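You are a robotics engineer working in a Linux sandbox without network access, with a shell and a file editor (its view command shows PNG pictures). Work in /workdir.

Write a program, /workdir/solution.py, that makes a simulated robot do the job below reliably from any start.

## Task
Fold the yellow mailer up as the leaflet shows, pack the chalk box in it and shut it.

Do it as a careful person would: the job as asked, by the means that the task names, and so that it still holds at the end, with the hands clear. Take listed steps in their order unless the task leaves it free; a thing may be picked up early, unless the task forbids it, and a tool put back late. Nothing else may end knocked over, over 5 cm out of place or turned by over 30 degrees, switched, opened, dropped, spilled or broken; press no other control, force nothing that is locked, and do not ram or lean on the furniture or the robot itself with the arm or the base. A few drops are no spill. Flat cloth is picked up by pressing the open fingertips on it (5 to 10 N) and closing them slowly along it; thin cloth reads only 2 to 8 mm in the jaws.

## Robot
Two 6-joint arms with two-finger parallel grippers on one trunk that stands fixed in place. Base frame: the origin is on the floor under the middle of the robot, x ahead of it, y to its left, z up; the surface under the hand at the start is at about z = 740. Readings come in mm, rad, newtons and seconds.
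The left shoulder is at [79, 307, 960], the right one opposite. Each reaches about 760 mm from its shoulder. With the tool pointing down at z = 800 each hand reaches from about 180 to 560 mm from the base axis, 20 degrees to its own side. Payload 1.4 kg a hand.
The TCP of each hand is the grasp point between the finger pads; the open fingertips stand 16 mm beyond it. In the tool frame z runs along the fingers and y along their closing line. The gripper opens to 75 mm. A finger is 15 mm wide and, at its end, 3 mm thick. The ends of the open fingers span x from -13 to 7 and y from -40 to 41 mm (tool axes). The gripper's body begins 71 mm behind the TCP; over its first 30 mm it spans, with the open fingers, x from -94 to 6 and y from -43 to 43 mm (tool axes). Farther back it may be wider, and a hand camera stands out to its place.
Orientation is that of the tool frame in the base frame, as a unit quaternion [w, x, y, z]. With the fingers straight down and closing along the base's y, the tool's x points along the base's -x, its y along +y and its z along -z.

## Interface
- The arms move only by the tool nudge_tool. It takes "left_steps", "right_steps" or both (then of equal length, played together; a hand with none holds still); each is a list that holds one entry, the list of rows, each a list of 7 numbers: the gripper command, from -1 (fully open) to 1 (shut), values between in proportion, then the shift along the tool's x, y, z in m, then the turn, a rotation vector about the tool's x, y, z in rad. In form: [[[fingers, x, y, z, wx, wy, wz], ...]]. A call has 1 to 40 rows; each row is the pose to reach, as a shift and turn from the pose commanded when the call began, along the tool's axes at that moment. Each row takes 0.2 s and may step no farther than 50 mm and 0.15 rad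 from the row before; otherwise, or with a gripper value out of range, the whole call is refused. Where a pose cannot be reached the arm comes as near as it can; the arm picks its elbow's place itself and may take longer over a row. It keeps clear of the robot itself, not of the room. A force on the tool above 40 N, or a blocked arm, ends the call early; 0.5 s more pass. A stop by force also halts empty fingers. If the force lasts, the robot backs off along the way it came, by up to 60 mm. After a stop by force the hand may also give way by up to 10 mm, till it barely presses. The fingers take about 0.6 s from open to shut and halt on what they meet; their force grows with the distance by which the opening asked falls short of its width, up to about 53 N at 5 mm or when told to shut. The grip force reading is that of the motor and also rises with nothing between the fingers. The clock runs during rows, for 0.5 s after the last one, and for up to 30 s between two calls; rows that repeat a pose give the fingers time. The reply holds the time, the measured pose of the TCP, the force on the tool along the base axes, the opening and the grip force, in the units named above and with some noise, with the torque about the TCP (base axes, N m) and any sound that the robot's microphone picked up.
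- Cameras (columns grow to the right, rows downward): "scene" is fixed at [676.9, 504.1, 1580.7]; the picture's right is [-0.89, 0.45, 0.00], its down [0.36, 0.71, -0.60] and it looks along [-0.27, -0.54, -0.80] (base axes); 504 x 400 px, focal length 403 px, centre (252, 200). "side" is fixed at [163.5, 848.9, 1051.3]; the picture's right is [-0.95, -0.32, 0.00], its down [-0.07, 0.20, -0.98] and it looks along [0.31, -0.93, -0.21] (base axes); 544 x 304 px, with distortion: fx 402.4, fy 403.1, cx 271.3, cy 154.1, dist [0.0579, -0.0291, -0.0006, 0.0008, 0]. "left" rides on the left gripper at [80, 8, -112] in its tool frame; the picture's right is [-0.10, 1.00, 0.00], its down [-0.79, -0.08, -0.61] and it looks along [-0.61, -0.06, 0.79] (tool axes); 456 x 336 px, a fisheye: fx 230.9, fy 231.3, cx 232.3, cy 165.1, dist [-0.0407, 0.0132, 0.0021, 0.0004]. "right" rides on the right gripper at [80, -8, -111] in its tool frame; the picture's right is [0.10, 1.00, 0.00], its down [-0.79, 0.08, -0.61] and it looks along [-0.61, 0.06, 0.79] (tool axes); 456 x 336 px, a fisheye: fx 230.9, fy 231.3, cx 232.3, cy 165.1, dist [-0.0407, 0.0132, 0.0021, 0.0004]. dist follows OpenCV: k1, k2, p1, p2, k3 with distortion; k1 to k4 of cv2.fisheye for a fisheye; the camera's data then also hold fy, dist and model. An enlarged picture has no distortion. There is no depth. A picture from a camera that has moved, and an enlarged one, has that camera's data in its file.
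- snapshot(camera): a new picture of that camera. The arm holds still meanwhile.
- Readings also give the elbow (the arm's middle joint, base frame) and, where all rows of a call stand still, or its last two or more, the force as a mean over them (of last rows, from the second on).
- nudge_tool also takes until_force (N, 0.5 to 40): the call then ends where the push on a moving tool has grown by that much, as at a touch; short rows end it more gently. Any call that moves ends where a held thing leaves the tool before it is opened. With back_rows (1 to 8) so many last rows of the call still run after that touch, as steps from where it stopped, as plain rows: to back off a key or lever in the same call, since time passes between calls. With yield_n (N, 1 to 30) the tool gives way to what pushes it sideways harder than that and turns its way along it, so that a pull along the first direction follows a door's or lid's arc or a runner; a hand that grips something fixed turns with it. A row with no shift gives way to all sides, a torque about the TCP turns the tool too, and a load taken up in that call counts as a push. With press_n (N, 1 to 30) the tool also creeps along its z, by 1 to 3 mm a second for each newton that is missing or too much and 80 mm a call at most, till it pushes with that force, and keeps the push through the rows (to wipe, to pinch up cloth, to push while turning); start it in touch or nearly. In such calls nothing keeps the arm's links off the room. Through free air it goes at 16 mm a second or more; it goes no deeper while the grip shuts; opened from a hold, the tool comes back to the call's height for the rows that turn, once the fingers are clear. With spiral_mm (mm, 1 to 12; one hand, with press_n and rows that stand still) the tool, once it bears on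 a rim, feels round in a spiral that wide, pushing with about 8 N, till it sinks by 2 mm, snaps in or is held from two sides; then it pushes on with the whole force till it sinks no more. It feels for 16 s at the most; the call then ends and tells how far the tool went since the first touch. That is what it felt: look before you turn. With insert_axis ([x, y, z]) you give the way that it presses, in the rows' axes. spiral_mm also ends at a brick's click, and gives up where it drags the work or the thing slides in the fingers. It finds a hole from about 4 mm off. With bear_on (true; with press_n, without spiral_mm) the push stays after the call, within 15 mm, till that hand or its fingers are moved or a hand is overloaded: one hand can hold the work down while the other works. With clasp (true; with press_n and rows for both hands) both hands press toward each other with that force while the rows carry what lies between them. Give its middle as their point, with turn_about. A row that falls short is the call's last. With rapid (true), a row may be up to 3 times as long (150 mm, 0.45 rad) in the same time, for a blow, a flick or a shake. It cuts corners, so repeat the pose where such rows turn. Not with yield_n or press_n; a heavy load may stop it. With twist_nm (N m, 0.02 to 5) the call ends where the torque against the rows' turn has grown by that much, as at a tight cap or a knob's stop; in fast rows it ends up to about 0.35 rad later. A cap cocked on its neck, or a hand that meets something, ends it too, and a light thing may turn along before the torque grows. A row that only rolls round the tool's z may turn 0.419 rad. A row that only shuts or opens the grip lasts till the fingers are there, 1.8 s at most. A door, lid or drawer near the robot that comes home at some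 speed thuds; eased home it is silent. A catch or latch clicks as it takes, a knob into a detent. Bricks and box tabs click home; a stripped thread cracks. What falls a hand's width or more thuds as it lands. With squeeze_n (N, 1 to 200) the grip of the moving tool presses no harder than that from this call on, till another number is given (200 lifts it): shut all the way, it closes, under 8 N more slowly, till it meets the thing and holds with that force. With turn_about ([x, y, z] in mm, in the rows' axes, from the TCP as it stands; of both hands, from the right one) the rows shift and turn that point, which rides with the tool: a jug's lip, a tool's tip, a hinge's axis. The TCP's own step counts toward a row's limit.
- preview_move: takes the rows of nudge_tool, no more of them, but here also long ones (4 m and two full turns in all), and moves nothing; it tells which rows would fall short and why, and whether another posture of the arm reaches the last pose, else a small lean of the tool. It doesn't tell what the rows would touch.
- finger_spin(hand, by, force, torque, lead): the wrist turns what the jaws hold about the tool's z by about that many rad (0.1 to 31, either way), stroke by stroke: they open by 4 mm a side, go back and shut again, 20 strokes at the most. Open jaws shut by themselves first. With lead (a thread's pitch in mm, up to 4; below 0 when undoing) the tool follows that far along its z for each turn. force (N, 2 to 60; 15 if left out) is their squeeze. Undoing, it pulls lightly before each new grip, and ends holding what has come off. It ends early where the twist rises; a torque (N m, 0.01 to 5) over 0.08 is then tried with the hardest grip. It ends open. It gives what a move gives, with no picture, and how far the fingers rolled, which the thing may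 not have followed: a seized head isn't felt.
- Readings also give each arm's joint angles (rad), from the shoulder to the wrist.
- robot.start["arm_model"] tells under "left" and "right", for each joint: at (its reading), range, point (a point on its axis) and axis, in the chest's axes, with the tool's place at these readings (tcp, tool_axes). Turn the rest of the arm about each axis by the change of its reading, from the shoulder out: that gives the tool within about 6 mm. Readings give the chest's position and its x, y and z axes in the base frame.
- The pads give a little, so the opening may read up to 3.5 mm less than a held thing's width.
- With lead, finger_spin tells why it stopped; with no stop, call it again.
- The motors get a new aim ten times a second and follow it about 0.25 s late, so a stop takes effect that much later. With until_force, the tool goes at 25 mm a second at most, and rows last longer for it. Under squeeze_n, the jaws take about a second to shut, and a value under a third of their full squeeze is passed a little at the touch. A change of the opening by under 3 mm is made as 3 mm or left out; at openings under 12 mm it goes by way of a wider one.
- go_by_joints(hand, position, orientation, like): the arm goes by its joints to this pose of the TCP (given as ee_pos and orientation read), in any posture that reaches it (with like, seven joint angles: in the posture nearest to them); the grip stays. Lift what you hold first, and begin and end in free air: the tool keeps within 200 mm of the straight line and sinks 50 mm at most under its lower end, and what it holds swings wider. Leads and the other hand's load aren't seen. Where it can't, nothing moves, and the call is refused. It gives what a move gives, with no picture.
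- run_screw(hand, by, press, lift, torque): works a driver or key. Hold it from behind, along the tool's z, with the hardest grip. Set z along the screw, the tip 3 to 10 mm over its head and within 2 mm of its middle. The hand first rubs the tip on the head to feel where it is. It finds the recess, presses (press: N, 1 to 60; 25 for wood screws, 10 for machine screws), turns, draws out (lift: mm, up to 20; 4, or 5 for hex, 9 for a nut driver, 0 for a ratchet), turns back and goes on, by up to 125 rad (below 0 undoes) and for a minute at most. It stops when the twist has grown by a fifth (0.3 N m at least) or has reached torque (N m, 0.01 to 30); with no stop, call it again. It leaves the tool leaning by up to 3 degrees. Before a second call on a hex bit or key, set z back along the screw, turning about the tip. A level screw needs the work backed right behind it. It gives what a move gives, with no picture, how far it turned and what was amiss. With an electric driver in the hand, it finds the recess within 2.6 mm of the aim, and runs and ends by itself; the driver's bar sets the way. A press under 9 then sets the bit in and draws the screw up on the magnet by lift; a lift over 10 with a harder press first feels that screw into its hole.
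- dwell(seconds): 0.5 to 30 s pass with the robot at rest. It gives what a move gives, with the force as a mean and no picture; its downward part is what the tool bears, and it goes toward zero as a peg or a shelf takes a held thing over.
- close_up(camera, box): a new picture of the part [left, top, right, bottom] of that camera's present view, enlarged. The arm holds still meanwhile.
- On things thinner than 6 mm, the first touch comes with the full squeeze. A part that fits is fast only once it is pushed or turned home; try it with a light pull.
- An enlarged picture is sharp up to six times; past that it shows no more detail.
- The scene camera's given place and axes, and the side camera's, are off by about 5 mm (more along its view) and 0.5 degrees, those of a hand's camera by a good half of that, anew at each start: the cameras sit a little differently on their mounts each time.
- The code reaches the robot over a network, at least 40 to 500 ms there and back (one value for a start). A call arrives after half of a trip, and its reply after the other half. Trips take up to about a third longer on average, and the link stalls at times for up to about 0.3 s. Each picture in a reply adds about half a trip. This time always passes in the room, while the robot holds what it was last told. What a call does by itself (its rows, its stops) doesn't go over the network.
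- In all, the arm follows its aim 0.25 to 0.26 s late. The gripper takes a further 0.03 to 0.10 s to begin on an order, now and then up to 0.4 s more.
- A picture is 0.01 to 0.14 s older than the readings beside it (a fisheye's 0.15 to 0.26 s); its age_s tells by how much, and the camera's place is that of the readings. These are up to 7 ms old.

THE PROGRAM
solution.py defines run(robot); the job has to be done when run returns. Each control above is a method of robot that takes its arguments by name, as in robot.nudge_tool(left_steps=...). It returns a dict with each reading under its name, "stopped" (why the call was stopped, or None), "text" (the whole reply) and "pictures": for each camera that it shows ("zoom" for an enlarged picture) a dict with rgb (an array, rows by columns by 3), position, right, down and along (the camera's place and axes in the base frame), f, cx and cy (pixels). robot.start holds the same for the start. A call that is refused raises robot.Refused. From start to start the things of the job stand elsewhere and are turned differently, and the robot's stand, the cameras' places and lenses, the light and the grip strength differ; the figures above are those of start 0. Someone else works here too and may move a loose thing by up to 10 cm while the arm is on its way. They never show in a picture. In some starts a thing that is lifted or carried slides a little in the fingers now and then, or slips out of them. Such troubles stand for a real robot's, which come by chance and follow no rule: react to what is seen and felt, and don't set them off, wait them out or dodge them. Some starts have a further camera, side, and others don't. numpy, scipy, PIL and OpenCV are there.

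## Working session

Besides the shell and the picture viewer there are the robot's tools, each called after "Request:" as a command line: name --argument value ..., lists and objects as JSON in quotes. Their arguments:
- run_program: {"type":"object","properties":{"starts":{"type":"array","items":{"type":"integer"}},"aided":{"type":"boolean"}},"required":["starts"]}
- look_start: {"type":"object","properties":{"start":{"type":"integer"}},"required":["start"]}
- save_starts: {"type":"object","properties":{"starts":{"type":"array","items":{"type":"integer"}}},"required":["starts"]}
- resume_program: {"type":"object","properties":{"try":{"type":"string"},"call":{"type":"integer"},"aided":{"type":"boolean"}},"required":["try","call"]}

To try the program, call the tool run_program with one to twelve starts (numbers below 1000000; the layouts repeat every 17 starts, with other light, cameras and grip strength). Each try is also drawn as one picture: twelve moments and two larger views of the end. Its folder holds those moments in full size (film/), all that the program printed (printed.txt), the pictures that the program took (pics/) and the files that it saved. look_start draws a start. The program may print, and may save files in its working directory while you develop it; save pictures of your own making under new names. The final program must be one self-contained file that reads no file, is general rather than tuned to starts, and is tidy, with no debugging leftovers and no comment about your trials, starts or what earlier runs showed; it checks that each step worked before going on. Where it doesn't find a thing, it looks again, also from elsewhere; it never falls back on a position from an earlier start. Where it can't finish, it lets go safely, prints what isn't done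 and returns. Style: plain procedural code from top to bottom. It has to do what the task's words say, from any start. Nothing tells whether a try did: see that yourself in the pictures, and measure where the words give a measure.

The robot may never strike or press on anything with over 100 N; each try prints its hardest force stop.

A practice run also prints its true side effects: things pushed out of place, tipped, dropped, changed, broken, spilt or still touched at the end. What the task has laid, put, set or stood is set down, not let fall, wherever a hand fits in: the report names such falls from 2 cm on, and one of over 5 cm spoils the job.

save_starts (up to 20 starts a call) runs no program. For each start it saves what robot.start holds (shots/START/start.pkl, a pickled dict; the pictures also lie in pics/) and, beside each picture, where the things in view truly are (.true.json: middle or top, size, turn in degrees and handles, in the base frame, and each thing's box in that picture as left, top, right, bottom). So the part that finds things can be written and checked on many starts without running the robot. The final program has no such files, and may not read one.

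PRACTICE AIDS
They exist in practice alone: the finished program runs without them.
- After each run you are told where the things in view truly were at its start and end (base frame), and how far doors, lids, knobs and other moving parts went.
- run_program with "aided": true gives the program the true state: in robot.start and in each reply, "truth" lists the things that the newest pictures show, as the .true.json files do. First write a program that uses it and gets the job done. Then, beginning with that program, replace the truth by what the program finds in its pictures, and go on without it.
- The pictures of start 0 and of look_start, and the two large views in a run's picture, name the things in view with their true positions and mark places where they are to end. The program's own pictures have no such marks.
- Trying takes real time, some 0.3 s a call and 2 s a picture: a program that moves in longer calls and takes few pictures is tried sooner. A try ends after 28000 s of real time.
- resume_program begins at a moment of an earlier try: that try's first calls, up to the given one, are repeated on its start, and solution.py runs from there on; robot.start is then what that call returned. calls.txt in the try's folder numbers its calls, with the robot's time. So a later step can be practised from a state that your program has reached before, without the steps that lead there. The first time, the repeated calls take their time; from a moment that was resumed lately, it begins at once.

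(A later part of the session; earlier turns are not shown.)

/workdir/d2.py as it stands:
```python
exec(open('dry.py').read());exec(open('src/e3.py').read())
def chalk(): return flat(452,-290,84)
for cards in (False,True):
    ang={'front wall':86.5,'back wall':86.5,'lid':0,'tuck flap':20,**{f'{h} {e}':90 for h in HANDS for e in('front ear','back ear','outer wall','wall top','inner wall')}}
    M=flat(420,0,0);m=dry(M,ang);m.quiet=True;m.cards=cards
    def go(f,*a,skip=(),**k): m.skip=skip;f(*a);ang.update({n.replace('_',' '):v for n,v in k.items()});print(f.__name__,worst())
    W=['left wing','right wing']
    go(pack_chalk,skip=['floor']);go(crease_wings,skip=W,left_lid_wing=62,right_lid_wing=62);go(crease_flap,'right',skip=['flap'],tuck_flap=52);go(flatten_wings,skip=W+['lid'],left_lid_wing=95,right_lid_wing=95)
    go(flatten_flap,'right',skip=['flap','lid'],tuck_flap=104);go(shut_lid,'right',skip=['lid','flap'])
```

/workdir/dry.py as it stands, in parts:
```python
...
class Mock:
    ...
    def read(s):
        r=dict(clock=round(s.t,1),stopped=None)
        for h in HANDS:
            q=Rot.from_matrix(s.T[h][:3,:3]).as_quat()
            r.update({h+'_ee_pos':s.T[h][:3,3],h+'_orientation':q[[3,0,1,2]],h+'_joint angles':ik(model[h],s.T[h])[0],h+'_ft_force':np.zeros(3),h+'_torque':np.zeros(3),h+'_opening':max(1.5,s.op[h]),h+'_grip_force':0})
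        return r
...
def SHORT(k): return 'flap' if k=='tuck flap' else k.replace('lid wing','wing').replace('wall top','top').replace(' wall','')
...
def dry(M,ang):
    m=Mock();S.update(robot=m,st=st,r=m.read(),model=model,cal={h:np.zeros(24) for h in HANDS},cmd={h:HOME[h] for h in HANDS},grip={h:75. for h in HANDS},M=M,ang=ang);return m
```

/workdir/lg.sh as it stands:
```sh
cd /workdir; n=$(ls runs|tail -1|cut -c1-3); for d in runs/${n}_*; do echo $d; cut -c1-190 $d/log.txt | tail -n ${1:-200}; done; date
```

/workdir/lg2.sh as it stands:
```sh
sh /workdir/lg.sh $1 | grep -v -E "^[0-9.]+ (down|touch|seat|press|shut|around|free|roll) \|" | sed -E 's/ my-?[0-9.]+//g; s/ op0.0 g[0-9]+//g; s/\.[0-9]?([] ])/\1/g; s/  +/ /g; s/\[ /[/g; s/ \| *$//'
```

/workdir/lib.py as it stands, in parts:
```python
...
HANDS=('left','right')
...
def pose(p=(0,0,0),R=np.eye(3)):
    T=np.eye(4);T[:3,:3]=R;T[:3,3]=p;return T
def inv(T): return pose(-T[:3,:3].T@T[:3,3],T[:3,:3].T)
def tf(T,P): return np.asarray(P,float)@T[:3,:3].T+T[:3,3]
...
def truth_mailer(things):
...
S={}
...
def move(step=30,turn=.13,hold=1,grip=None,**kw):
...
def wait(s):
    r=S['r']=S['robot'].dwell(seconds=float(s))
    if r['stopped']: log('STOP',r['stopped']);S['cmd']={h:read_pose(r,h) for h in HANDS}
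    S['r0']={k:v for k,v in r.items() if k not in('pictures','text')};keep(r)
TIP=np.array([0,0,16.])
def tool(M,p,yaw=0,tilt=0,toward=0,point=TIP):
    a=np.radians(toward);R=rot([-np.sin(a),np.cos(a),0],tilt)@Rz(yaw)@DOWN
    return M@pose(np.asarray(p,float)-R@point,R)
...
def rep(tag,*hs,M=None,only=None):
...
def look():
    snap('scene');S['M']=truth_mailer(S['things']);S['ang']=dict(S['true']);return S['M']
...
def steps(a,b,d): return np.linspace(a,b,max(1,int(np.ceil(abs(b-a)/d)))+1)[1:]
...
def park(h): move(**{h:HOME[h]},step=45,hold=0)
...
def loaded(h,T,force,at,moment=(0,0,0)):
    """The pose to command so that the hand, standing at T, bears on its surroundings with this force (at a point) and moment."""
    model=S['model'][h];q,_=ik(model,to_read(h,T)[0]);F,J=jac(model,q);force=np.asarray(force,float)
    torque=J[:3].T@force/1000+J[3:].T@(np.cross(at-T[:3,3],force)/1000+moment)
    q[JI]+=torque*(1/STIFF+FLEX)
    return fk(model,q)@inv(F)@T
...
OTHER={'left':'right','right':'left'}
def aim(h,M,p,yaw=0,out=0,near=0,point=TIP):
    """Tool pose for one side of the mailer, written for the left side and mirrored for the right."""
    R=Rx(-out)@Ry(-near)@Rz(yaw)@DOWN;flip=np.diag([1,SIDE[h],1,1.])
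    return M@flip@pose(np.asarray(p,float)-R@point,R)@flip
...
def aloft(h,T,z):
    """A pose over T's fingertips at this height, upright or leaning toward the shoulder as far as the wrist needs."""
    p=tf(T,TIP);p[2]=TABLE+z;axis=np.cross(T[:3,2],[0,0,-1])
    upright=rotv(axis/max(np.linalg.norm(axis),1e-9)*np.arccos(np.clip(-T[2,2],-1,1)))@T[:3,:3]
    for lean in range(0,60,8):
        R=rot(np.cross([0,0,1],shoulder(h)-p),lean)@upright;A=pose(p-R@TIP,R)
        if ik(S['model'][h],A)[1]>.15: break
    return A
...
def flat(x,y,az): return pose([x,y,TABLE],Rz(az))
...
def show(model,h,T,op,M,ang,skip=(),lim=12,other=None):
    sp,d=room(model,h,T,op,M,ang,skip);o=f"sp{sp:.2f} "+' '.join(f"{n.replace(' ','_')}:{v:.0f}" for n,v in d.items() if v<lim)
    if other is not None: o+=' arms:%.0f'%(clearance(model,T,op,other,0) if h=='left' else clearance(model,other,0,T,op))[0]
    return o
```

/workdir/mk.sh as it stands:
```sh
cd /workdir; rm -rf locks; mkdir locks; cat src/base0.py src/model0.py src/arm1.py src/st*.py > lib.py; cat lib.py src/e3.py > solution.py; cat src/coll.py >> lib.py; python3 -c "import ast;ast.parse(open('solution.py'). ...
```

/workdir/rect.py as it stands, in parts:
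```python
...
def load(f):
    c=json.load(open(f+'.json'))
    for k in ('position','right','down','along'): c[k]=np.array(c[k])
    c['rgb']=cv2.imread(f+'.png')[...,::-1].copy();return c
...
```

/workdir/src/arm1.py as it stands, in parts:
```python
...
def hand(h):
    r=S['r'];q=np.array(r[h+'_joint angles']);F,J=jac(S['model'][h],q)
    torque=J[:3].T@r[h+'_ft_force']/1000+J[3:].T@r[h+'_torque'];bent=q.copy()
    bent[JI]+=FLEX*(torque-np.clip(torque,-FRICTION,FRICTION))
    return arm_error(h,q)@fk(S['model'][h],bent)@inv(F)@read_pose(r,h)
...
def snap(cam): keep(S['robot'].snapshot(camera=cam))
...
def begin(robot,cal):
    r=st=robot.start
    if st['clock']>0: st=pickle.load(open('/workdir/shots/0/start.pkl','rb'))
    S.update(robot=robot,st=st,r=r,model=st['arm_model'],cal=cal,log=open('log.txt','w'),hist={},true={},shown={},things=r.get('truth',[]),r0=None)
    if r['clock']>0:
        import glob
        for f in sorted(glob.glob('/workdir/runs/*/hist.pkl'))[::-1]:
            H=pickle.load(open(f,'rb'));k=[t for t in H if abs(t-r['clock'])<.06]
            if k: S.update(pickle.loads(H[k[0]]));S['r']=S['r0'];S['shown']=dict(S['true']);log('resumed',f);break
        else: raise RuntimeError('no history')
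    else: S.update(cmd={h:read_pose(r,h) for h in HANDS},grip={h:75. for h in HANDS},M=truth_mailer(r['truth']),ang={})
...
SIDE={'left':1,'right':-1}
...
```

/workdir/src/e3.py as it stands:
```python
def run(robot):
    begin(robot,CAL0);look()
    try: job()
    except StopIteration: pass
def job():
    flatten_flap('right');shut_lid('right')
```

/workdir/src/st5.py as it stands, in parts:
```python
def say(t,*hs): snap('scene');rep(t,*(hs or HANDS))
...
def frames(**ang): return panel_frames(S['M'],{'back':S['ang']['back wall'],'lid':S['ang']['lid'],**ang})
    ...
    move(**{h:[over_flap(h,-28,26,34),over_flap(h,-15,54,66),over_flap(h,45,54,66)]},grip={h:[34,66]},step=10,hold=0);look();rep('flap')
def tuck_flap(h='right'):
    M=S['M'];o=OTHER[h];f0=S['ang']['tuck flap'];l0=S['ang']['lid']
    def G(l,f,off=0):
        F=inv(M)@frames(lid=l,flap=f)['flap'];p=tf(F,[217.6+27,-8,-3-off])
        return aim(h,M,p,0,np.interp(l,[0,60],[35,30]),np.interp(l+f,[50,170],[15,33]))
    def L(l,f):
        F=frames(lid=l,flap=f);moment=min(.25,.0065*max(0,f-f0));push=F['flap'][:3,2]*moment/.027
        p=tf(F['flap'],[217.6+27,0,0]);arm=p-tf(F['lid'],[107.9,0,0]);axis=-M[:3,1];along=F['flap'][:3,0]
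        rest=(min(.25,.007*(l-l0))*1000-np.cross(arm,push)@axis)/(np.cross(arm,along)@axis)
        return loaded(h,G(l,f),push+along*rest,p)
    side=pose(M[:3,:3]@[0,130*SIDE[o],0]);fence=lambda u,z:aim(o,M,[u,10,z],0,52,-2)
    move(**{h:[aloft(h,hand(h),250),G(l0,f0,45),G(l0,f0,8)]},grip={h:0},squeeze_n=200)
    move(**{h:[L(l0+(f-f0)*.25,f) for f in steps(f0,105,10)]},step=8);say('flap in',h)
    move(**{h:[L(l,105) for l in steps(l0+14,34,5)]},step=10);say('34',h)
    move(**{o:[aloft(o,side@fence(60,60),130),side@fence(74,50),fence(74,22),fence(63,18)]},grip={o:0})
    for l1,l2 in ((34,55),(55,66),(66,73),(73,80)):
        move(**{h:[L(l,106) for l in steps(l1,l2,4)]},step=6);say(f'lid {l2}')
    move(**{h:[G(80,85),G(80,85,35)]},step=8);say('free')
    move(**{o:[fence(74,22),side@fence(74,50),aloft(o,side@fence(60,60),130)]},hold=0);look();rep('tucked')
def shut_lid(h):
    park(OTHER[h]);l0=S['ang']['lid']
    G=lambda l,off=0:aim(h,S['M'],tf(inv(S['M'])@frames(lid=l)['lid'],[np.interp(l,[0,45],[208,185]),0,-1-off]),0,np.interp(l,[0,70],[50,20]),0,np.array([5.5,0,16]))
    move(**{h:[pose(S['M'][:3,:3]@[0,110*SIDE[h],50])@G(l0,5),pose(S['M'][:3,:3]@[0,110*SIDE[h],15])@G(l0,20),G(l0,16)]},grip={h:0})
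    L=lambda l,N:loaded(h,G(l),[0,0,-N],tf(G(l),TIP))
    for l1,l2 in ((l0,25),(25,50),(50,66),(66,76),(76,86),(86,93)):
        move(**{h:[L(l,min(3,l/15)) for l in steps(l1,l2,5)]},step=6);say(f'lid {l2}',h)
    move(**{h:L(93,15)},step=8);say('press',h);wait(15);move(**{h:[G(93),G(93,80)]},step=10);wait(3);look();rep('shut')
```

```bash
cd /workdir && python3 - <<'E'
import pickle
H=pickle.load(open('runs/050_start0/hist.pkl','rb'));print([t for t in H if 694<t<702])
s=open('src/arm1.py').read()
s=s.replace("k=[t for t in H if abs(t-r['clock'])<.06]","k=sorted((t for t in H if abs(t-r['clock'])<.25),key=lambda t:abs(t-r['clock']))")
open('src/arm1.py','w').write(s)
E
sh mk.sh
```

```text
[694.6, 697.7, 701.5]
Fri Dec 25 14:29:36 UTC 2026
```

Request:
resume_program --try "runs/050_start0" --call 414 --aided true

```text
start 0: the program ran to its end; ended at 781 s after 33 calls; force stops 0; side effects: none; picture: runs/052_start0/film.png
truly, at the start (base frame, mm): yellow mailer middle [360.0, -37.0, 741.0], turned -73.0 degrees; chalk box middle [449.0, -312.0, 752.0], turned -96.0 degrees; yellow mailer inside top [363.0, -36.0, 742.0], turned -73.0 degrees; yellow mailer right front ear middle [318.0, -173.0, 741.0], turned to -0.0 degrees (shut 90.0, open 0.0); bed knob middle [284.0, 565.0, 753.0], turned 90.0 degrees; yellow mailer right inner wall middle [413.0, -207.0, 741.0], turned to 0.0 degrees (shut 90.0, open 0.0); yellow mailer right wall top middle [404.0, -180.0, 741.0], turned to 0.0 degrees (shut 90.0, open 0.0); yellow mailer right outer wall middle [396.0, -153.0, 741.0], turned to 0.0 degrees (shut 90.0, open 0.0); bed knob middle [324.0, 615.0, 753.0], turned 90.0 degrees; yellow mailer front wall middle [282.0, -61.0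, 741.0], turned to 0.0 degrees (shut 90.0, open 0.0); tennis ball middle [537.0, 387.0, 773.0], turned 82.0 degrees; yellow mailer right back ear middle [471.0, -125.0, 741.0], turned to 0.0 degrees (shut 90.0, open 0.0); crown board middle [474.0, 575.0, 744.0], turned -89.0 degrees; shelf divider middle [314.0, 690.0, 767.0], turned -85.0 degrees; yellow mailer back wall middle [438.0, -12.0, 741.0], turned to -0.0 degrees (shut 90.0, open 0.0); yellow mailer left inner wall middle [307.0, 133.0, 741.0], turned to 0.0 degrees (shut 90.0, open 0.0)
truly, at the end (base frame, mm): yellow mailer middle [371.0, 21.0, 741.0], turned -110.0 degrees; chalk box middle [393.0, 19.0, 754.0], turned -109.0 degrees; yellow mailer inside top [374.0, 19.0, 742.0], turned -110.0 degrees; yellow mailer lid middle [419.0, 3.0, 848.0], turned to 1.4 degrees (shut 90.0, open 0.0); yellow mailer tuck flap middle [396.0, 11.0, 896.0], turned to 104.0 degrees (shut 90.0, open 0.0); yellow mailer right lid wing middle [372.0, -71.0, 849.0], turned to 96.1 degrees (shut 90.0, open 0.0); yellow mailer left lid wing middle [431.0, 90.0, 849.0], turned to 95.7 degrees (shut 90.0, open 0.0); yellow mailer back wall middle [423.0, 2.0, 767.0], turned to 91.5 degrees (shut 90.0, open 0.0); yellow mailer right wall top middle [339.0, -67.0, 793.0], turned to 82.7 degrees (shut 90.0, open 0.0); yellow mailer left wall top middle [403.0, 109.0, 793.0], turned to 88.2 degrees (shut 90.0, open 0.0); yellow mailer right inner wall middle [340.0, -65.0, 768.0], turned to 96.5 degrees (shut 90.0, open 0.0); yellow mailer left inner wall middle [402.0, 106.0, 768.0], turned to 91.0 degrees (shut 90.0, open 0.0); yellow mailer right outer wall middle [338.0, -70.0, 767.0], turned to 89.5 degrees (shut 90.0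, open 0.0); yellow mailer left outer wall middle [404.0, 111.0, 767.0], turned to 89.5 degrees (shut 90.0, open 0.0); yellow mailer front wall middle [317.0, 40.0, 767.0], turned to 87.4 degrees (shut 90.0, open 0.0); yellow mailer left front ear middle [372.0, 120.0, 767.0], turned to 89.5 degrees (shut 90.0, open 0.0)
truly, parts that move: yellow mailer right front ear turns from 90 (shut) to 0 (open) degrees: -0 at the start, -0 to -0 on the way, -0 at the end; yellow mailer right inner wall turns from 90 (shut) to 0 (open) degrees: 0 at the start, 0 to 96.5 on the way, 96.5 at the end; yellow mailer right wall top turns from 90 (shut) to 0 (open) degrees: 0 at the start, 0 to 83.1 on the way, 82.7 at the end; yellow mailer right outer wall turns from 90 (shut) to 0 (open) degrees: 0 at the start, 0 to 89.5 on the way, 89.5 at the end; yellow mailer front wall turns from 90 (shut) to 0 (open) degrees: 0 at the start, 0 to 87.4 on the way, 87.4 at the end; yellow mailer right back ear turns from 90 (shut) to 0 (open) degrees: 0 at the start, 0 to 0 on the way, 0 at the end; yellow mailer back wall turns from 90 (shut) to 0 (open) degrees: -0 at the start, -0 to 91.5 on the way, 91.5 at the end; yellow mailer left inner wall turns from 90 (shut) to 0 (open) degrees: 0 at the start, 0 to 91.3 on the way, 91 at the end
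```

```bash
cd /workdir && sh lg2.sh
```

```text
runs/052_start0
resumed /workdir/runs/050_start0/hist.pkl
710 pushed | R[45 -8 121] p6 F[0 0 1] op43 g0 | l=-2 flap=118
713 closing | R[58 -2 126] p2 F[-1 0 0] op9 g1 | flap=171 | M[11 0] 0 t6
719 flat | R[59 -2 127] p2 F[-1 1 0] op7 g20 | l=-4 flap=172 | M[9 1] 0 t6
735 flap | l=0 flap=104
744 lid 25 | R[30 -5 120] p0 F[3 0 0] | bw=90 l=3 | M[-27 3] -11 t0
747 lid 50 | R[5 -8 89] p0 F[3 1 -1] | | M[-52 10 ] -19 t0
749 lid 66 | R[-4 -8 78] p0 F[-2 -2 0] | bw=91 | M[-59 12] -22 t0
751 lid 76 | R[-7 -7 67] p-0 F[2 0 1] | | M[-62 14] -22 t0
753 lid 86 | R[-13 -7 54] p-0 F[0 0 2] | l=2 | M[-68 17] -23 t0
754 lid 93 | R[-14 -7 44] p0 F[1 0 2] | | M[-69 18] -24 t0
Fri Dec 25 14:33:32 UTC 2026
```

```bash
cd /workdir
python3 - <<'E'
s=open('/workdir/src/st5.py').read()
a=s.index("def shut_lid")
s=s[:a]+'''def shut_lid(h):
    park(OTHER[h]);l0=S['ang']['lid'];M=S['M']
    def G(l,up=0):
        d=np.interp(l,[66,72],[0,26]);p=tf(inv(M)@frames(lid=l)['lid'],[217.6-d,0,-1])+[0,0,up]
        return aim(h,M,p,0,0,np.interp(l,[66,85],[64,45]),np.array([5.5,0,d-10]))
    move(**{h:[aloft(h,G(l0,45),220),G(l0,40),G(l0,8)]},grip={h:0})
    L=lambda l,N:loaded(h,G(l),[0,0,-N],tf(G(l),TIP))
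    for l1,l2 in ((l0,25),(25,50),(50,66),(66,76),(76,86),(86,93)):
        move(**{h:[L(l,min(2.5,1+l/40)) for l in steps(l1,l2,5)]},step=6);say(f'lid {l2}',h)
    move(**{h:L(93,12)},step=8);say('press',h);wait(15);say('press',h);move(**{h:[G(93),G(93,80)]},step=10);wait(3);look();rep('shut')
'''
open('/workdir/src/st5.py','w').write(s)
E
sh mk.sh && python3 d2.py | grep -E "shut"
```

```text
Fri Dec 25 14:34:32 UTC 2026
shut_lid 
shut_lid r:floor=11@shut_lid:549 r:front=-0@shut_lid:549 r:table=1@shut_lid:549
```

Request:
resume_program --try "runs/050_start0" --call 414 --aided true

```text
start 0: the program crashed; ended at 778 s after 34 calls; force stops 0; side effects: none; picture: runs/053_start0/film.png
truly, at the start (base frame, mm): yellow mailer middle [360.0, -37.0, 741.0], turned -73.0 degrees; chalk box middle [449.0, -312.0, 752.0], turned -96.0 degrees; yellow mailer inside top [363.0, -36.0, 742.0], turned -73.0 degrees; yellow mailer right front ear middle [318.0, -173.0, 741.0], turned to -0.0 degrees (shut 90.0, open 0.0); bed knob middle [284.0, 565.0, 753.0], turned 90.0 degrees; yellow mailer right inner wall middle [413.0, -207.0, 741.0], turned to 0.0 degrees (shut 90.0, open 0.0); yellow mailer right wall top middle [404.0, -180.0, 741.0], turned to 0.0 degrees (shut 90.0, open 0.0); yellow mailer right outer wall middle [396.0, -153.0, 741.0], turned to 0.0 degrees (shut 90.0, open 0.0); bed knob middle [324.0, 615.0, 753.0], turned 90.0 degrees; yellow mailer front wall middle [282.0, -61.0, 741.0], turned to 0.0 degrees (shut 90.0, open 0.0); tennis ball middle [537.0, 387.0, 773.0], turned 82.0 degrees; yellow mailer right back ear middle [471.0, -125.0, 741.0], turned to 0.0 degrees (shut 90.0, open 0.0); crown board middle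 [474.0, 575.0, 744.0], turned -89.0 degrees; shelf divider middle [314.0, 690.0, 767.0], turned -85.0 degrees; yellow mailer back wall middle [438.0, -12.0, 741.0], turned to -0.0 degrees (shut 90.0, open 0.0); yellow mailer left inner wall middle [307.0, 133.0, 741.0], turned to 0.0 degrees (shut 90.0, open 0.0)
truly, at the end (base frame, mm): yellow mailer middle [455.0, 4.0, 741.0], turned -91.0 degrees; chalk box middle [466.0, 10.0, 754.0], turned -91.0 degrees; yellow mailer inside top [459.0, 4.0, 742.0], turned -91.0 degrees; yellow mailer tuck flap middle [408.0, 5.0, 826.0], turned to 103.3 degrees (shut 90.0, open 0.0); yellow mailer lid middle [462.0, 4.0, 821.0], turned to 58.4 degrees (shut 90.0, open 0.0); yellow mailer front wall middle [398.0, 5.0, 767.0], turned to 87.4 degrees (shut 90.0, open 0.0); yellow mailer right lid wing middle [450.0, -82.0, 805.0], turned to 96.2 degrees (shut 90.0, open 0.0); yellow mailer left lid wing middle [452.0, 89.0, 805.0], turned to 95.9 degrees (shut 90.0, open 0.0); yellow mailer right wall top middle [454.0, -90.0, 793.0], turned to 82.7 degrees (shut 90.0, open 0.0); yellow mailer left wall top middle [457.0, 98.0, 793.0], turned to 88.2 degrees (shut 90.0, open 0.0); yellow mailer back wall middle [511.0, 3.0, 767.0], turned to 91.5 degrees (shut 90.0, open 0.0); yellow mailer right inner wall middle [454.0, -87.0, 768.0], turned to 96.4 degrees (shut 90.0, open 0.0); yellow mailer left inner wall middle [457.0, 95.0, 768.0], turned to 91.0 degrees (shut 90.0, open 0.0); yellow mailer right outer wall middle [454.0, -92.0, 767.0], turned to 89.5 degrees (shut 90.0, open 0.0); yellow mailer left outer wall middle [457.0, 100.0, 767.0], turned to 89.5 degrees (shut 90.0, open 0.0); tennis ball middle [537.0,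 387.0, 773.0], turned 82.0 degrees
truly, parts that move: yellow mailer right front ear turns from 90 (shut) to 0 (open) degrees: -0 at the start, -0 to -0 on the way, -0 at the end; yellow mailer right inner wall turns from 90 (shut) to 0 (open) degrees: 0 at the start, 0 to 96.4 on the way, 96.4 at the end; yellow mailer right wall top turns from 90 (shut) to 0 (open) degrees: 0 at the start, 0 to 83.1 on the way, 82.7 at the end; yellow mailer right outer wall turns from 90 (shut) to 0 (open) degrees: 0 at the start, 0 to 89.5 on the way, 89.5 at the end; yellow mailer front wall turns from 90 (shut) to 0 (open) degrees: 0 at the start, 0 to 87.4 on the way, 87.4 at the end; yellow mailer right back ear turns from 90 (shut) to 0 (open) degrees: 0 at the start, 0 to 0 on the way, 0 at the end; yellow mailer back wall turns from 90 (shut) to 0 (open) degrees: -0 at the start, -0 to 91.5 on the way, 91.5 at the end; yellow mailer left inner wall turns from 90 (shut) to 0 (open) degrees: 0 at the start, 0 to 91.3 on the way, 91 at the end
Traceback (most recent call last):
  File "solution.py", line 552, in run
    try: job()
         ~~~^^
  File "solution.py", line 555, in job
    flatten_flap('right');shut_lid('right')
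                          ~~~~~~~~^^^^^^^^^
  File "solution.py", line 549, in shut_lid
    move(**{h:L(93,12)},step=8);say('press',h);wait(15);say('press',h);move(**{h:[G(93),G(93,80)]},step=10);wait(3);look();rep('shut')
                                                                                                                    ~~~~^^
  File "solution.py", line 247, in look
    snap('scene');S['M']=truth_mailer(S['things']);S['ang']=dict(S['true']);return S['M']
                         ~~~~~~~~~~~~^^^^^^^^^^^^^
  File "solution.py", line 66, in truth_mailer
    T={t['name']:t for t in things};m=T['yellow mailer'];A=[[0,0]];B=[m['centre'][:2]]
                                      ~^^^^^^^^^^^^^^^^^
KeyError: 'yellow mailer'
```

```bash
cd /workdir && sh lg2.sh
```

```text
runs/053_start0
resumed /workdir/runs/050_start0/hist.pkl
710 pushed | R[41 0 154] p6 F[-10 -3 6] op43 g1 | bw=91 l=10 flap=124
713 closing | R[60 0 129] p2 F[8 2 -1] op13 g2 | l=-0 flap=164 | M[11 1] 1 t1
715 flat | R[57 -1 129] p3 F[-4 -1 0] op5 g32 | flap=172 | M[9 1] 1 t2
730 flap | flap=104
739 lid 25 | R[40 -1 151] p-65 F[1 0 2] | l=17
743 lid 50 | R[-5 -1 112] p-63 F[-1 0 1] | l=51
745 lid 66 | R[-22 -4 84] p-62 F[1 0 2] | l=70
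747 lid 76 | R[-29 -4 70 ] p-53 F[0 -1 1] | l=80
748 lid 86 | R[-31 -5 55] p-43 F[-1 -1 2] | l=89 flap=103
750 lid 93 | R[-30 -4 51] p-44 F[-1 -1 6] | l=92
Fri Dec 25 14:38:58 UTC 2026
```

```bash
cd /workdir
cat > d3.py <<'E'
exec(open('dry.py').read())
ang={'front wall':87,'back wall':87,'lid':38,'tuck flap':52,**{f'{h} {e}':92 for h in HANDS for e in('front ear','back ear','outer wall','wall top','inner wall','lid wing')}}
def test(M,B,A):
    m=dry(M,ang);o=[]
    for l,f in ((38,52),(55,85),(65,112),(76,104)):
        G={SHORT(k):v for k,v in ang.items()};G.update(lid=l,flap=f);p=tf(inv(M)@frames(lid=l,flap=f)['flap'],[246,0,-4]);T=B(p)
        o.append(show(model,'right',T,0,M,G,['flap'],8,A)+' /'+show(model,'left',A,0,M,G,['back'],8))
    print('  '+'\n  '.join(o))
M=flat(400,0,0)
for out in (15,35):
    print('az0',out);test(M,lambda p:tool(M,p+[0,20,0],90,out,-90),aim('left',M,[65,0,40],0,65,-2))
M=flat(380,0,90)
print('az90');test(M,lambda p:tool(M,p,-90,3,180),tool(M,[60,0,40],-90,45,0))
E
python3 d3.py
```

```text
az0 15
  sp0.49  arms:61 /sp0.46 lid:1 left_back_ear:3 left_outer:5 left_wing:5
  sp0.69  arms:69 /sp0.46 lid:1 left_back_ear:3 left_outer:5 left_wing:5
  sp0.77 lid:0 arms:65 /sp0.46 lid:1 left_back_ear:3 left_outer:5 left_wing:5
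  sp0.85 front:4 lid:-1 arms:49 /sp0.46 lid:1 left_back_ear:3 left_outer:5 left_wing:6
az0 35
  sp0.91  arms:102 /sp0.46 lid:1 left_back_ear:3 left_outer:5 left_wing:5
  sp1.09  arms:90 /sp0.46 lid:1 left_back_ear:3 left_outer:5 left_wing:5
  sp1.08 lid:0 arms:86 /sp0.46 lid:1 left_back_ear:3 left_outer:5 left_wing:5
  sp1.09 front:3 lid:-0 arms:81 /sp0.46 lid:1 left_back_ear:3 left_outer:5 left_wing:6
az90
  sp0.30  arms:115 /sp0.79 lid:6
  sp0.49  arms:109 /sp0.79 lid:6
  sp0.57 lid:2 arms:94 /sp0.79 lid:6
  sp0.64 front:7 lid:1 arms:96 /sp0.79 lid:6
```

```bash
cd /workdir && python3 - <<'E'
s=open('/workdir/src/st5.py').read()
a=s.index("def tuck_flap")
s=s[:a]+'''def lower_lid(h='right',goal=70):
    park(OTHER[h]);l0=S['ang']['lid'];M=S['M']
    G=lambda l,up=0:aim(h,M,tf(inv(M)@frames(lid=l)['lid'],[217.6,0,-1])+[0,0,up],0,0,64,np.array([5.5,0,-6]))
    move(**{h:[aloft(h,G(l0,70),230),G(l0,60),G(l0,8)]},grip={h:0})
    move(**{h:[loaded(h,G(l),[0,0,-2],tf(G(l),TIP)) for l in steps(l0,goal,5)]},step=8);say('lowered',h);wait(6)
    move(**{h:[G(l) for l in steps(goal,30,8)]+[G(30,40)]},step=12,hold=0);move(**{h:aloft(h,pose([0,-80,0])@hand(h),190)},hold=0);look();rep('lid')
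def tuck_flap(h='right'):
    M=S['M'];o=OTHER[h];f0=S['ang']['tuck flap'];l0=S['ang']['lid'];back=M[:3,0]
    at=lambda p:aim(h,M,p,-90,28,4)
    G=lambda l,f,off=0:at(tf(inv(M)@frames(lid=l,flap=f)['flap'],[246,10,-3-off]))
    def push(l,f):
        F=frames(lid=l,flap=f);normal=F['flap'][:3,2]*.0058*(f-max(f0,.55*(f-11)))/.028
        arm=tf(F['flap'],[246,0,0])-tf(F['lid'],[107.9,0,0]);axis=-M[:3,1];along=F['flap'][:3,0]
        return normal+along*(5*(l-max(l0,.55*(l-11)))-np.cross(arm,normal)@axis)/(np.cross(arm,along)@axis)
    side=pose(M[:3,:3]@[0,130*SIDE[o],0]);fence=lambda u,z=40:aim(o,M,[u,0,z],0,65,-5)
    def lean_on(path,share=1):
        move(**{h:[loaded(h,G(*x),push(*x)*share,tf(G(*x),TIP)) for x in path],o:[loaded(o,fence(65),-back*max(0,push(*x)@back)*share,tf(fence(65),TIP)) for x in path]},step=6)
    move(**{o:[aloft(o,side@fence(60,60),130),side@fence(74,50),fence(74),fence(65.5)],h:[G(l0,f0,60),G(l0,f0,8)]},grip={o:0,h:0});say('ready')
    for path in ([(l0,f0),(l0+8,f0+8),(52,78)],[(55,92),(57,103),(60,111)],[(63,111),(67,109)],[(71,106),(76,103)]):
        lean_on(path);say(f'tuck {path[-1]}')
    move(**{h:[G(76,95),G(76,88,6),pose([0,0,25])@G(76,88,15)],o:[fence(65),fence(70),fence(76)]},step=6);say('free')
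    move(**{o:[side@fence(76,50),aloft(o,side@fence(60,60),130)],h:pose([0,-60,90])@G(76,88,15)},hold=0);look();rep('tucked')
def shut_lid(h):
    l0=S['ang']['lid'];M=S['M']
    G=lambda l,up=0:aim(h,M,tf(inv(M)@frames(lid=l)['lid'],[200,0,-3])+[0,0,up],-90,20,4)
    move(**{h:[G(l0,60),G(l0,8)]},grip={h:0})
    L=lambda l,N:loaded(h,G(l),[0,0,-N],tf(G(l),TIP))
    move(**{h:[L(l,4) for l in steps(l0,93,5)]},step=6);say('lid 93',h)
    move(**{h:L(93,12)},step=8);say('press',h);wait(10);move(**{h:[G(93),G(93,80)]},step=10);say('off',h);wait(20);say('shut',h)
'''
open('/workdir/src/st5.py','w').write(s)
s=open('/workdir/src/e3.py').read()
a=s.index("def job")
s=s[:a]+"def job():\n    lower_lid();tuck_flap();shut_lid('right')\n"
open('/workdir/src/e3.py','w').write(s)
s=open('/workdir/d2.py').read()
s=s.replace("go(flatten_flap,'right',skip=['flap','lid'],tuck_flap=104);go(shut_lid,'right',skip=['lid','flap'])","go(lower_lid,skip=['lid','flap'],lid=37);go(tuck_flap,skip=['lid','flap']+W,lid=76,tuck_flap=90);go(shut_lid,'right',skip=['lid','flap'])")
open('/workdir/d2.py','w').write(s)
s=open('/workdir/src/arm1.py').read()
s=s.replace("snap('scene');S['M']=truth_mailer(S['things']);S['ang']","snap('scene')\n    if any(t['name']=='yellow mailer' for t in S['things']): S['M']=truth_mailer(S['things'])\n    S['ang']")
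open('/workdir/src/arm1.py','w').write(s)
E
sh mk.sh && python3 d2.py | grep -E "shut|lower|tuck"
```

```text
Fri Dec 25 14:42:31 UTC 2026
lower_lid 
tuck_flap l:far=-9@tuck_flap:544 arms=36@tuck_flap:543
shut_lid arms=42@shut_lid:548
lower_lid r:right wing=1@lower_lid:526
tuck_flap l:floor=13@lean_on:539 l:back=-1@lean_on:539 l:left front ear=24@lean_on:539 l:left back ear=-1@tuck_flap:543 l:left outer=-1@lean_on:539 l:left top=-1@lean_on:539 l:left inner=-1@lean_on:539 l:table=-2@lean_on:539 r:front=3@tuck_flap:543
shut_lid r:floor=16@shut_lid:551 r:front=-0@shut_lid:551 r:table=16@shut_lid:551
```

```bash
cd /workdir && sed -i "s/    l0=S\['ang'\]\['lid'\];M=S\['M'\]$/    park(OTHER[h]);l0=S['ang']['lid'];M=S['M']/" src/st5.py && sh mk.sh
```

```text
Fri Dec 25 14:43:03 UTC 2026
```

Request:
resume_program --try "runs/050_start0" --call 414 --aided true

```text
start 0: the program ran to its end; ended at 804 s after 34 calls; force stops 0; side effects: none; picture: runs/054_start0/film.png
truly, at the start (base frame, mm): yellow mailer middle [360.0, -37.0, 741.0], turned -73.0 degrees; chalk box middle [449.0, -312.0, 752.0], turned -96.0 degrees; yellow mailer inside top [363.0, -36.0, 742.0], turned -73.0 degrees; yellow mailer right front ear middle [318.0, -173.0, 741.0], turned to -0.0 degrees (shut 90.0, open 0.0); bed knob middle [284.0, 565.0, 753.0], turned 90.0 degrees; yellow mailer right inner wall middle [413.0, -207.0, 741.0], turned to 0.0 degrees (shut 90.0, open 0.0); yellow mailer right wall top middle [404.0, -180.0, 741.0], turned to 0.0 degrees (shut 90.0, open 0.0); yellow mailer right outer wall middle [396.0, -153.0, 741.0], turned to 0.0 degrees (shut 90.0, open 0.0); bed knob middle [324.0, 615.0, 753.0], turned 90.0 degrees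; yellow mailer front wall middle [282.0, -61.0, 741.0], turned to 0.0 degrees (shut 90.0, open 0.0); tennis ball middle [537.0, 387.0, 773.0], turned 82.0 degrees; yellow mailer right back ear middle [471.0, -125.0, 741.0], turned to 0.0 degrees (shut 90.0, open 0.0); crown board middle [474.0, 575.0, 744.0], turned -89.0 degrees; shelf divider middle [314.0, 690.0, 767.0], turned -85.0 degrees; yellow mailer back wall middle [438.0, -12.0, 741.0], turned to -0.0 degrees (shut 90.0, open 0.0); yellow mailer left inner wall middle [307.0, 133.0, 741.0], turned to 0.0 degrees (shut 90.0, open 0.0)
truly, at the end (base frame, mm): yellow mailer middle [376.0, -50.0, 741.0], turned -59.0 degrees; chalk box middle [397.0, -30.0, 754.0], turned -59.0 degrees; yellow mailer inside top [380.0, -48.0, 742.0], turned -59.0 degrees; yellow mailer tuck flap middle [328.0, -80.0, 842.0], turned to 63.6 degrees (shut 90.0, open 0.0); yellow mailer lid middle [384.0, -46.0, 823.0], turned to 55.0 degrees (shut 90.0, open 0.0); yellow mailer right lid wing middle [418.0, -125.0, 809.0], turned to 96.1 degrees (shut 90.0, open 0.0); yellow mailer front wall middle [329.0, -79.0, 767.0], turned to 91.5 degrees (shut 90.0, open 0.0); yellow mailer left lid wing middle [329.0, 21.0, 809.0], turned to 95.8 degrees (shut 90.0, open 0.0); yellow mailer right wall top middle [425.0, -131.0, 793.0], turned to 83.0 degrees (shut 90.0, open 0.0); yellow mailer left wall top middle [328.0, 30.0, 793.0], turned to 88.2 degrees (shut 90.0, open 0.0); yellow mailer back wall middle [424.0, -22.0, 767.0], turned to 91.5 degrees (shut 90.0, open 0.0); yellow mailer right inner wall middle [423.0, -128.0, 768.0], turned to 96.2 degrees (shut 90.0, open 0.0); yellow mailer right outer wall middle [426.0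, -133.0, 767.0], turned to 89.5 degrees (shut 90.0, open 0.0); yellow mailer left outer wall middle [327.0, 32.0, 767.0], turned to 89.5 degrees (shut 90.0, open 0.0); tennis ball middle [537.0, 387.0, 773.0], turned 82.0 degrees; bed knob middle [284.0, 565.0, 753.0], turned 90.0 degrees
truly, parts that move: yellow mailer right front ear turns from 90 (shut) to 0 (open) degrees: -0 at the start, -0 to -0 on the way, -0 at the end; yellow mailer right inner wall turns from 90 (shut) to 0 (open) degrees: 0 at the start, 0 to 96.2 on the way, 96.2 at the end; yellow mailer right wall top turns from 90 (shut) to 0 (open) degrees: 0 at the start, 0 to 83.1 on the way, 83 at the end; yellow mailer right outer wall turns from 90 (shut) to 0 (open) degrees: 0 at the start, 0 to 89.5 on the way, 89.5 at the end; yellow mailer front wall turns from 90 (shut) to 0 (open) degrees: 0 at the start, 0 to 91.5 on the way, 91.5 at the end; yellow mailer right back ear turns from 90 (shut) to 0 (open) degrees: 0 at the start, 0 to 0 on the way, 0 at the end; yellow mailer back wall turns from 90 (shut) to 0 (open) degrees: -0 at the start, -0 to 91.5 on the way, 91.5 at the end; yellow mailer left inner wall turns from 90 (shut) to 0 (open) degrees: 0 at the start, 0 to 91.3 on the way, 91 at the end
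```

```bash
cd /workdir && sh lg.sh
```

```text
runs/054_start0
resumed /workdir/runs/050_start0/hist.pkl
713.9 lowered | R[-22.8  -2.8  87.3] p-63 F[1 0 1] my-0.0 op0.0 g41 | bw=92 l=67 flap=54
726.5 lid | l=40
733.2 ready | L[65.4 -0.2 36.2] p12 F[1 0 0] my-0.0 op0.0 g40 | R[-48.  -10.2 146.5] p-5 F[-1  1  0] my0.0 op0.0 g41 | 
736.5 tuck (52, 78) | L[58.9 -0.6 38.1] p14 F[5 0 0] my-0.1 op0.0 g41 | R[-41.  -12.9 107. ] p-8 F[-4 -1  2] my0.1 op0.0 g41 | l=44 flap=106
739.9 tuck (60, 111) | L[14.9 -9.1 35.7] p31 F[-1  0  0] my0.0 op0.0 g41 | R[ 34.4 -12.9 107.2] p-24 F[0 0 0] my0.0 op0.0 g41 | l=3 flap=82 | M[-49.  -50.9] 36 t35
741.4 tuck (67, 109) | L[14.8 -9.2 35.8] p31 F[-2  0  0] my-0.0 op0.0 g40 | R[ 36.9  -9.8 103.6] p-26 F[-1 -1  1] my0.0 op0.0 g41 | flap=80 | M[-49.2 -50.9] 37 t35
743.5 tuck (76, 103) | L[16.7 -8.  35.1] p31 F[-8  0  1] my-0.0 op0.0 g41 | R[30.2 -6.4 89.3] p-25 F[0 0 1] my0.0 op0.0 g40 | l=6 | M[-48.3 -50.5] 36 t37
749.2 free | L[75.8 -1.3 42.2] p12 F[-3  0  1] my0.0 op0.0 g42 | R[-78.1 -12.1  75.2] p-4 F[ 0  0 -1] my-0.1 op0.0 g41 | l=7 flap=68 | M[-55.3 -55.8] 36 t18
752.8 tucked | l=12 flap=67
766.0 lid 93 | R[-35.9  -1.4  55.9] p-5 F[-1  0  8] my0.0 op0.0 g40 | fw=92 l=87 flap=62
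768.1 press | R[-37.2  -0.8  54.6] p-4 F[-3  0 15] my0.0 op0.0 g41 | flap=51
782.5 off | R[-37.7  -1.9 128.2] p-4 F[ 0  0 -2] my0.0 op0.0 g41 | l=55 flap=64 | M[-13.4  -0.4] -4 t0
803.4 shut | R[-37.4  -1.9 128.7] p-4 F[ 1 -1 -1] my-0.0 op0.0 g41 |  | M[-13.4  -0.4] -4 t0
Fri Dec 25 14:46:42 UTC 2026
```

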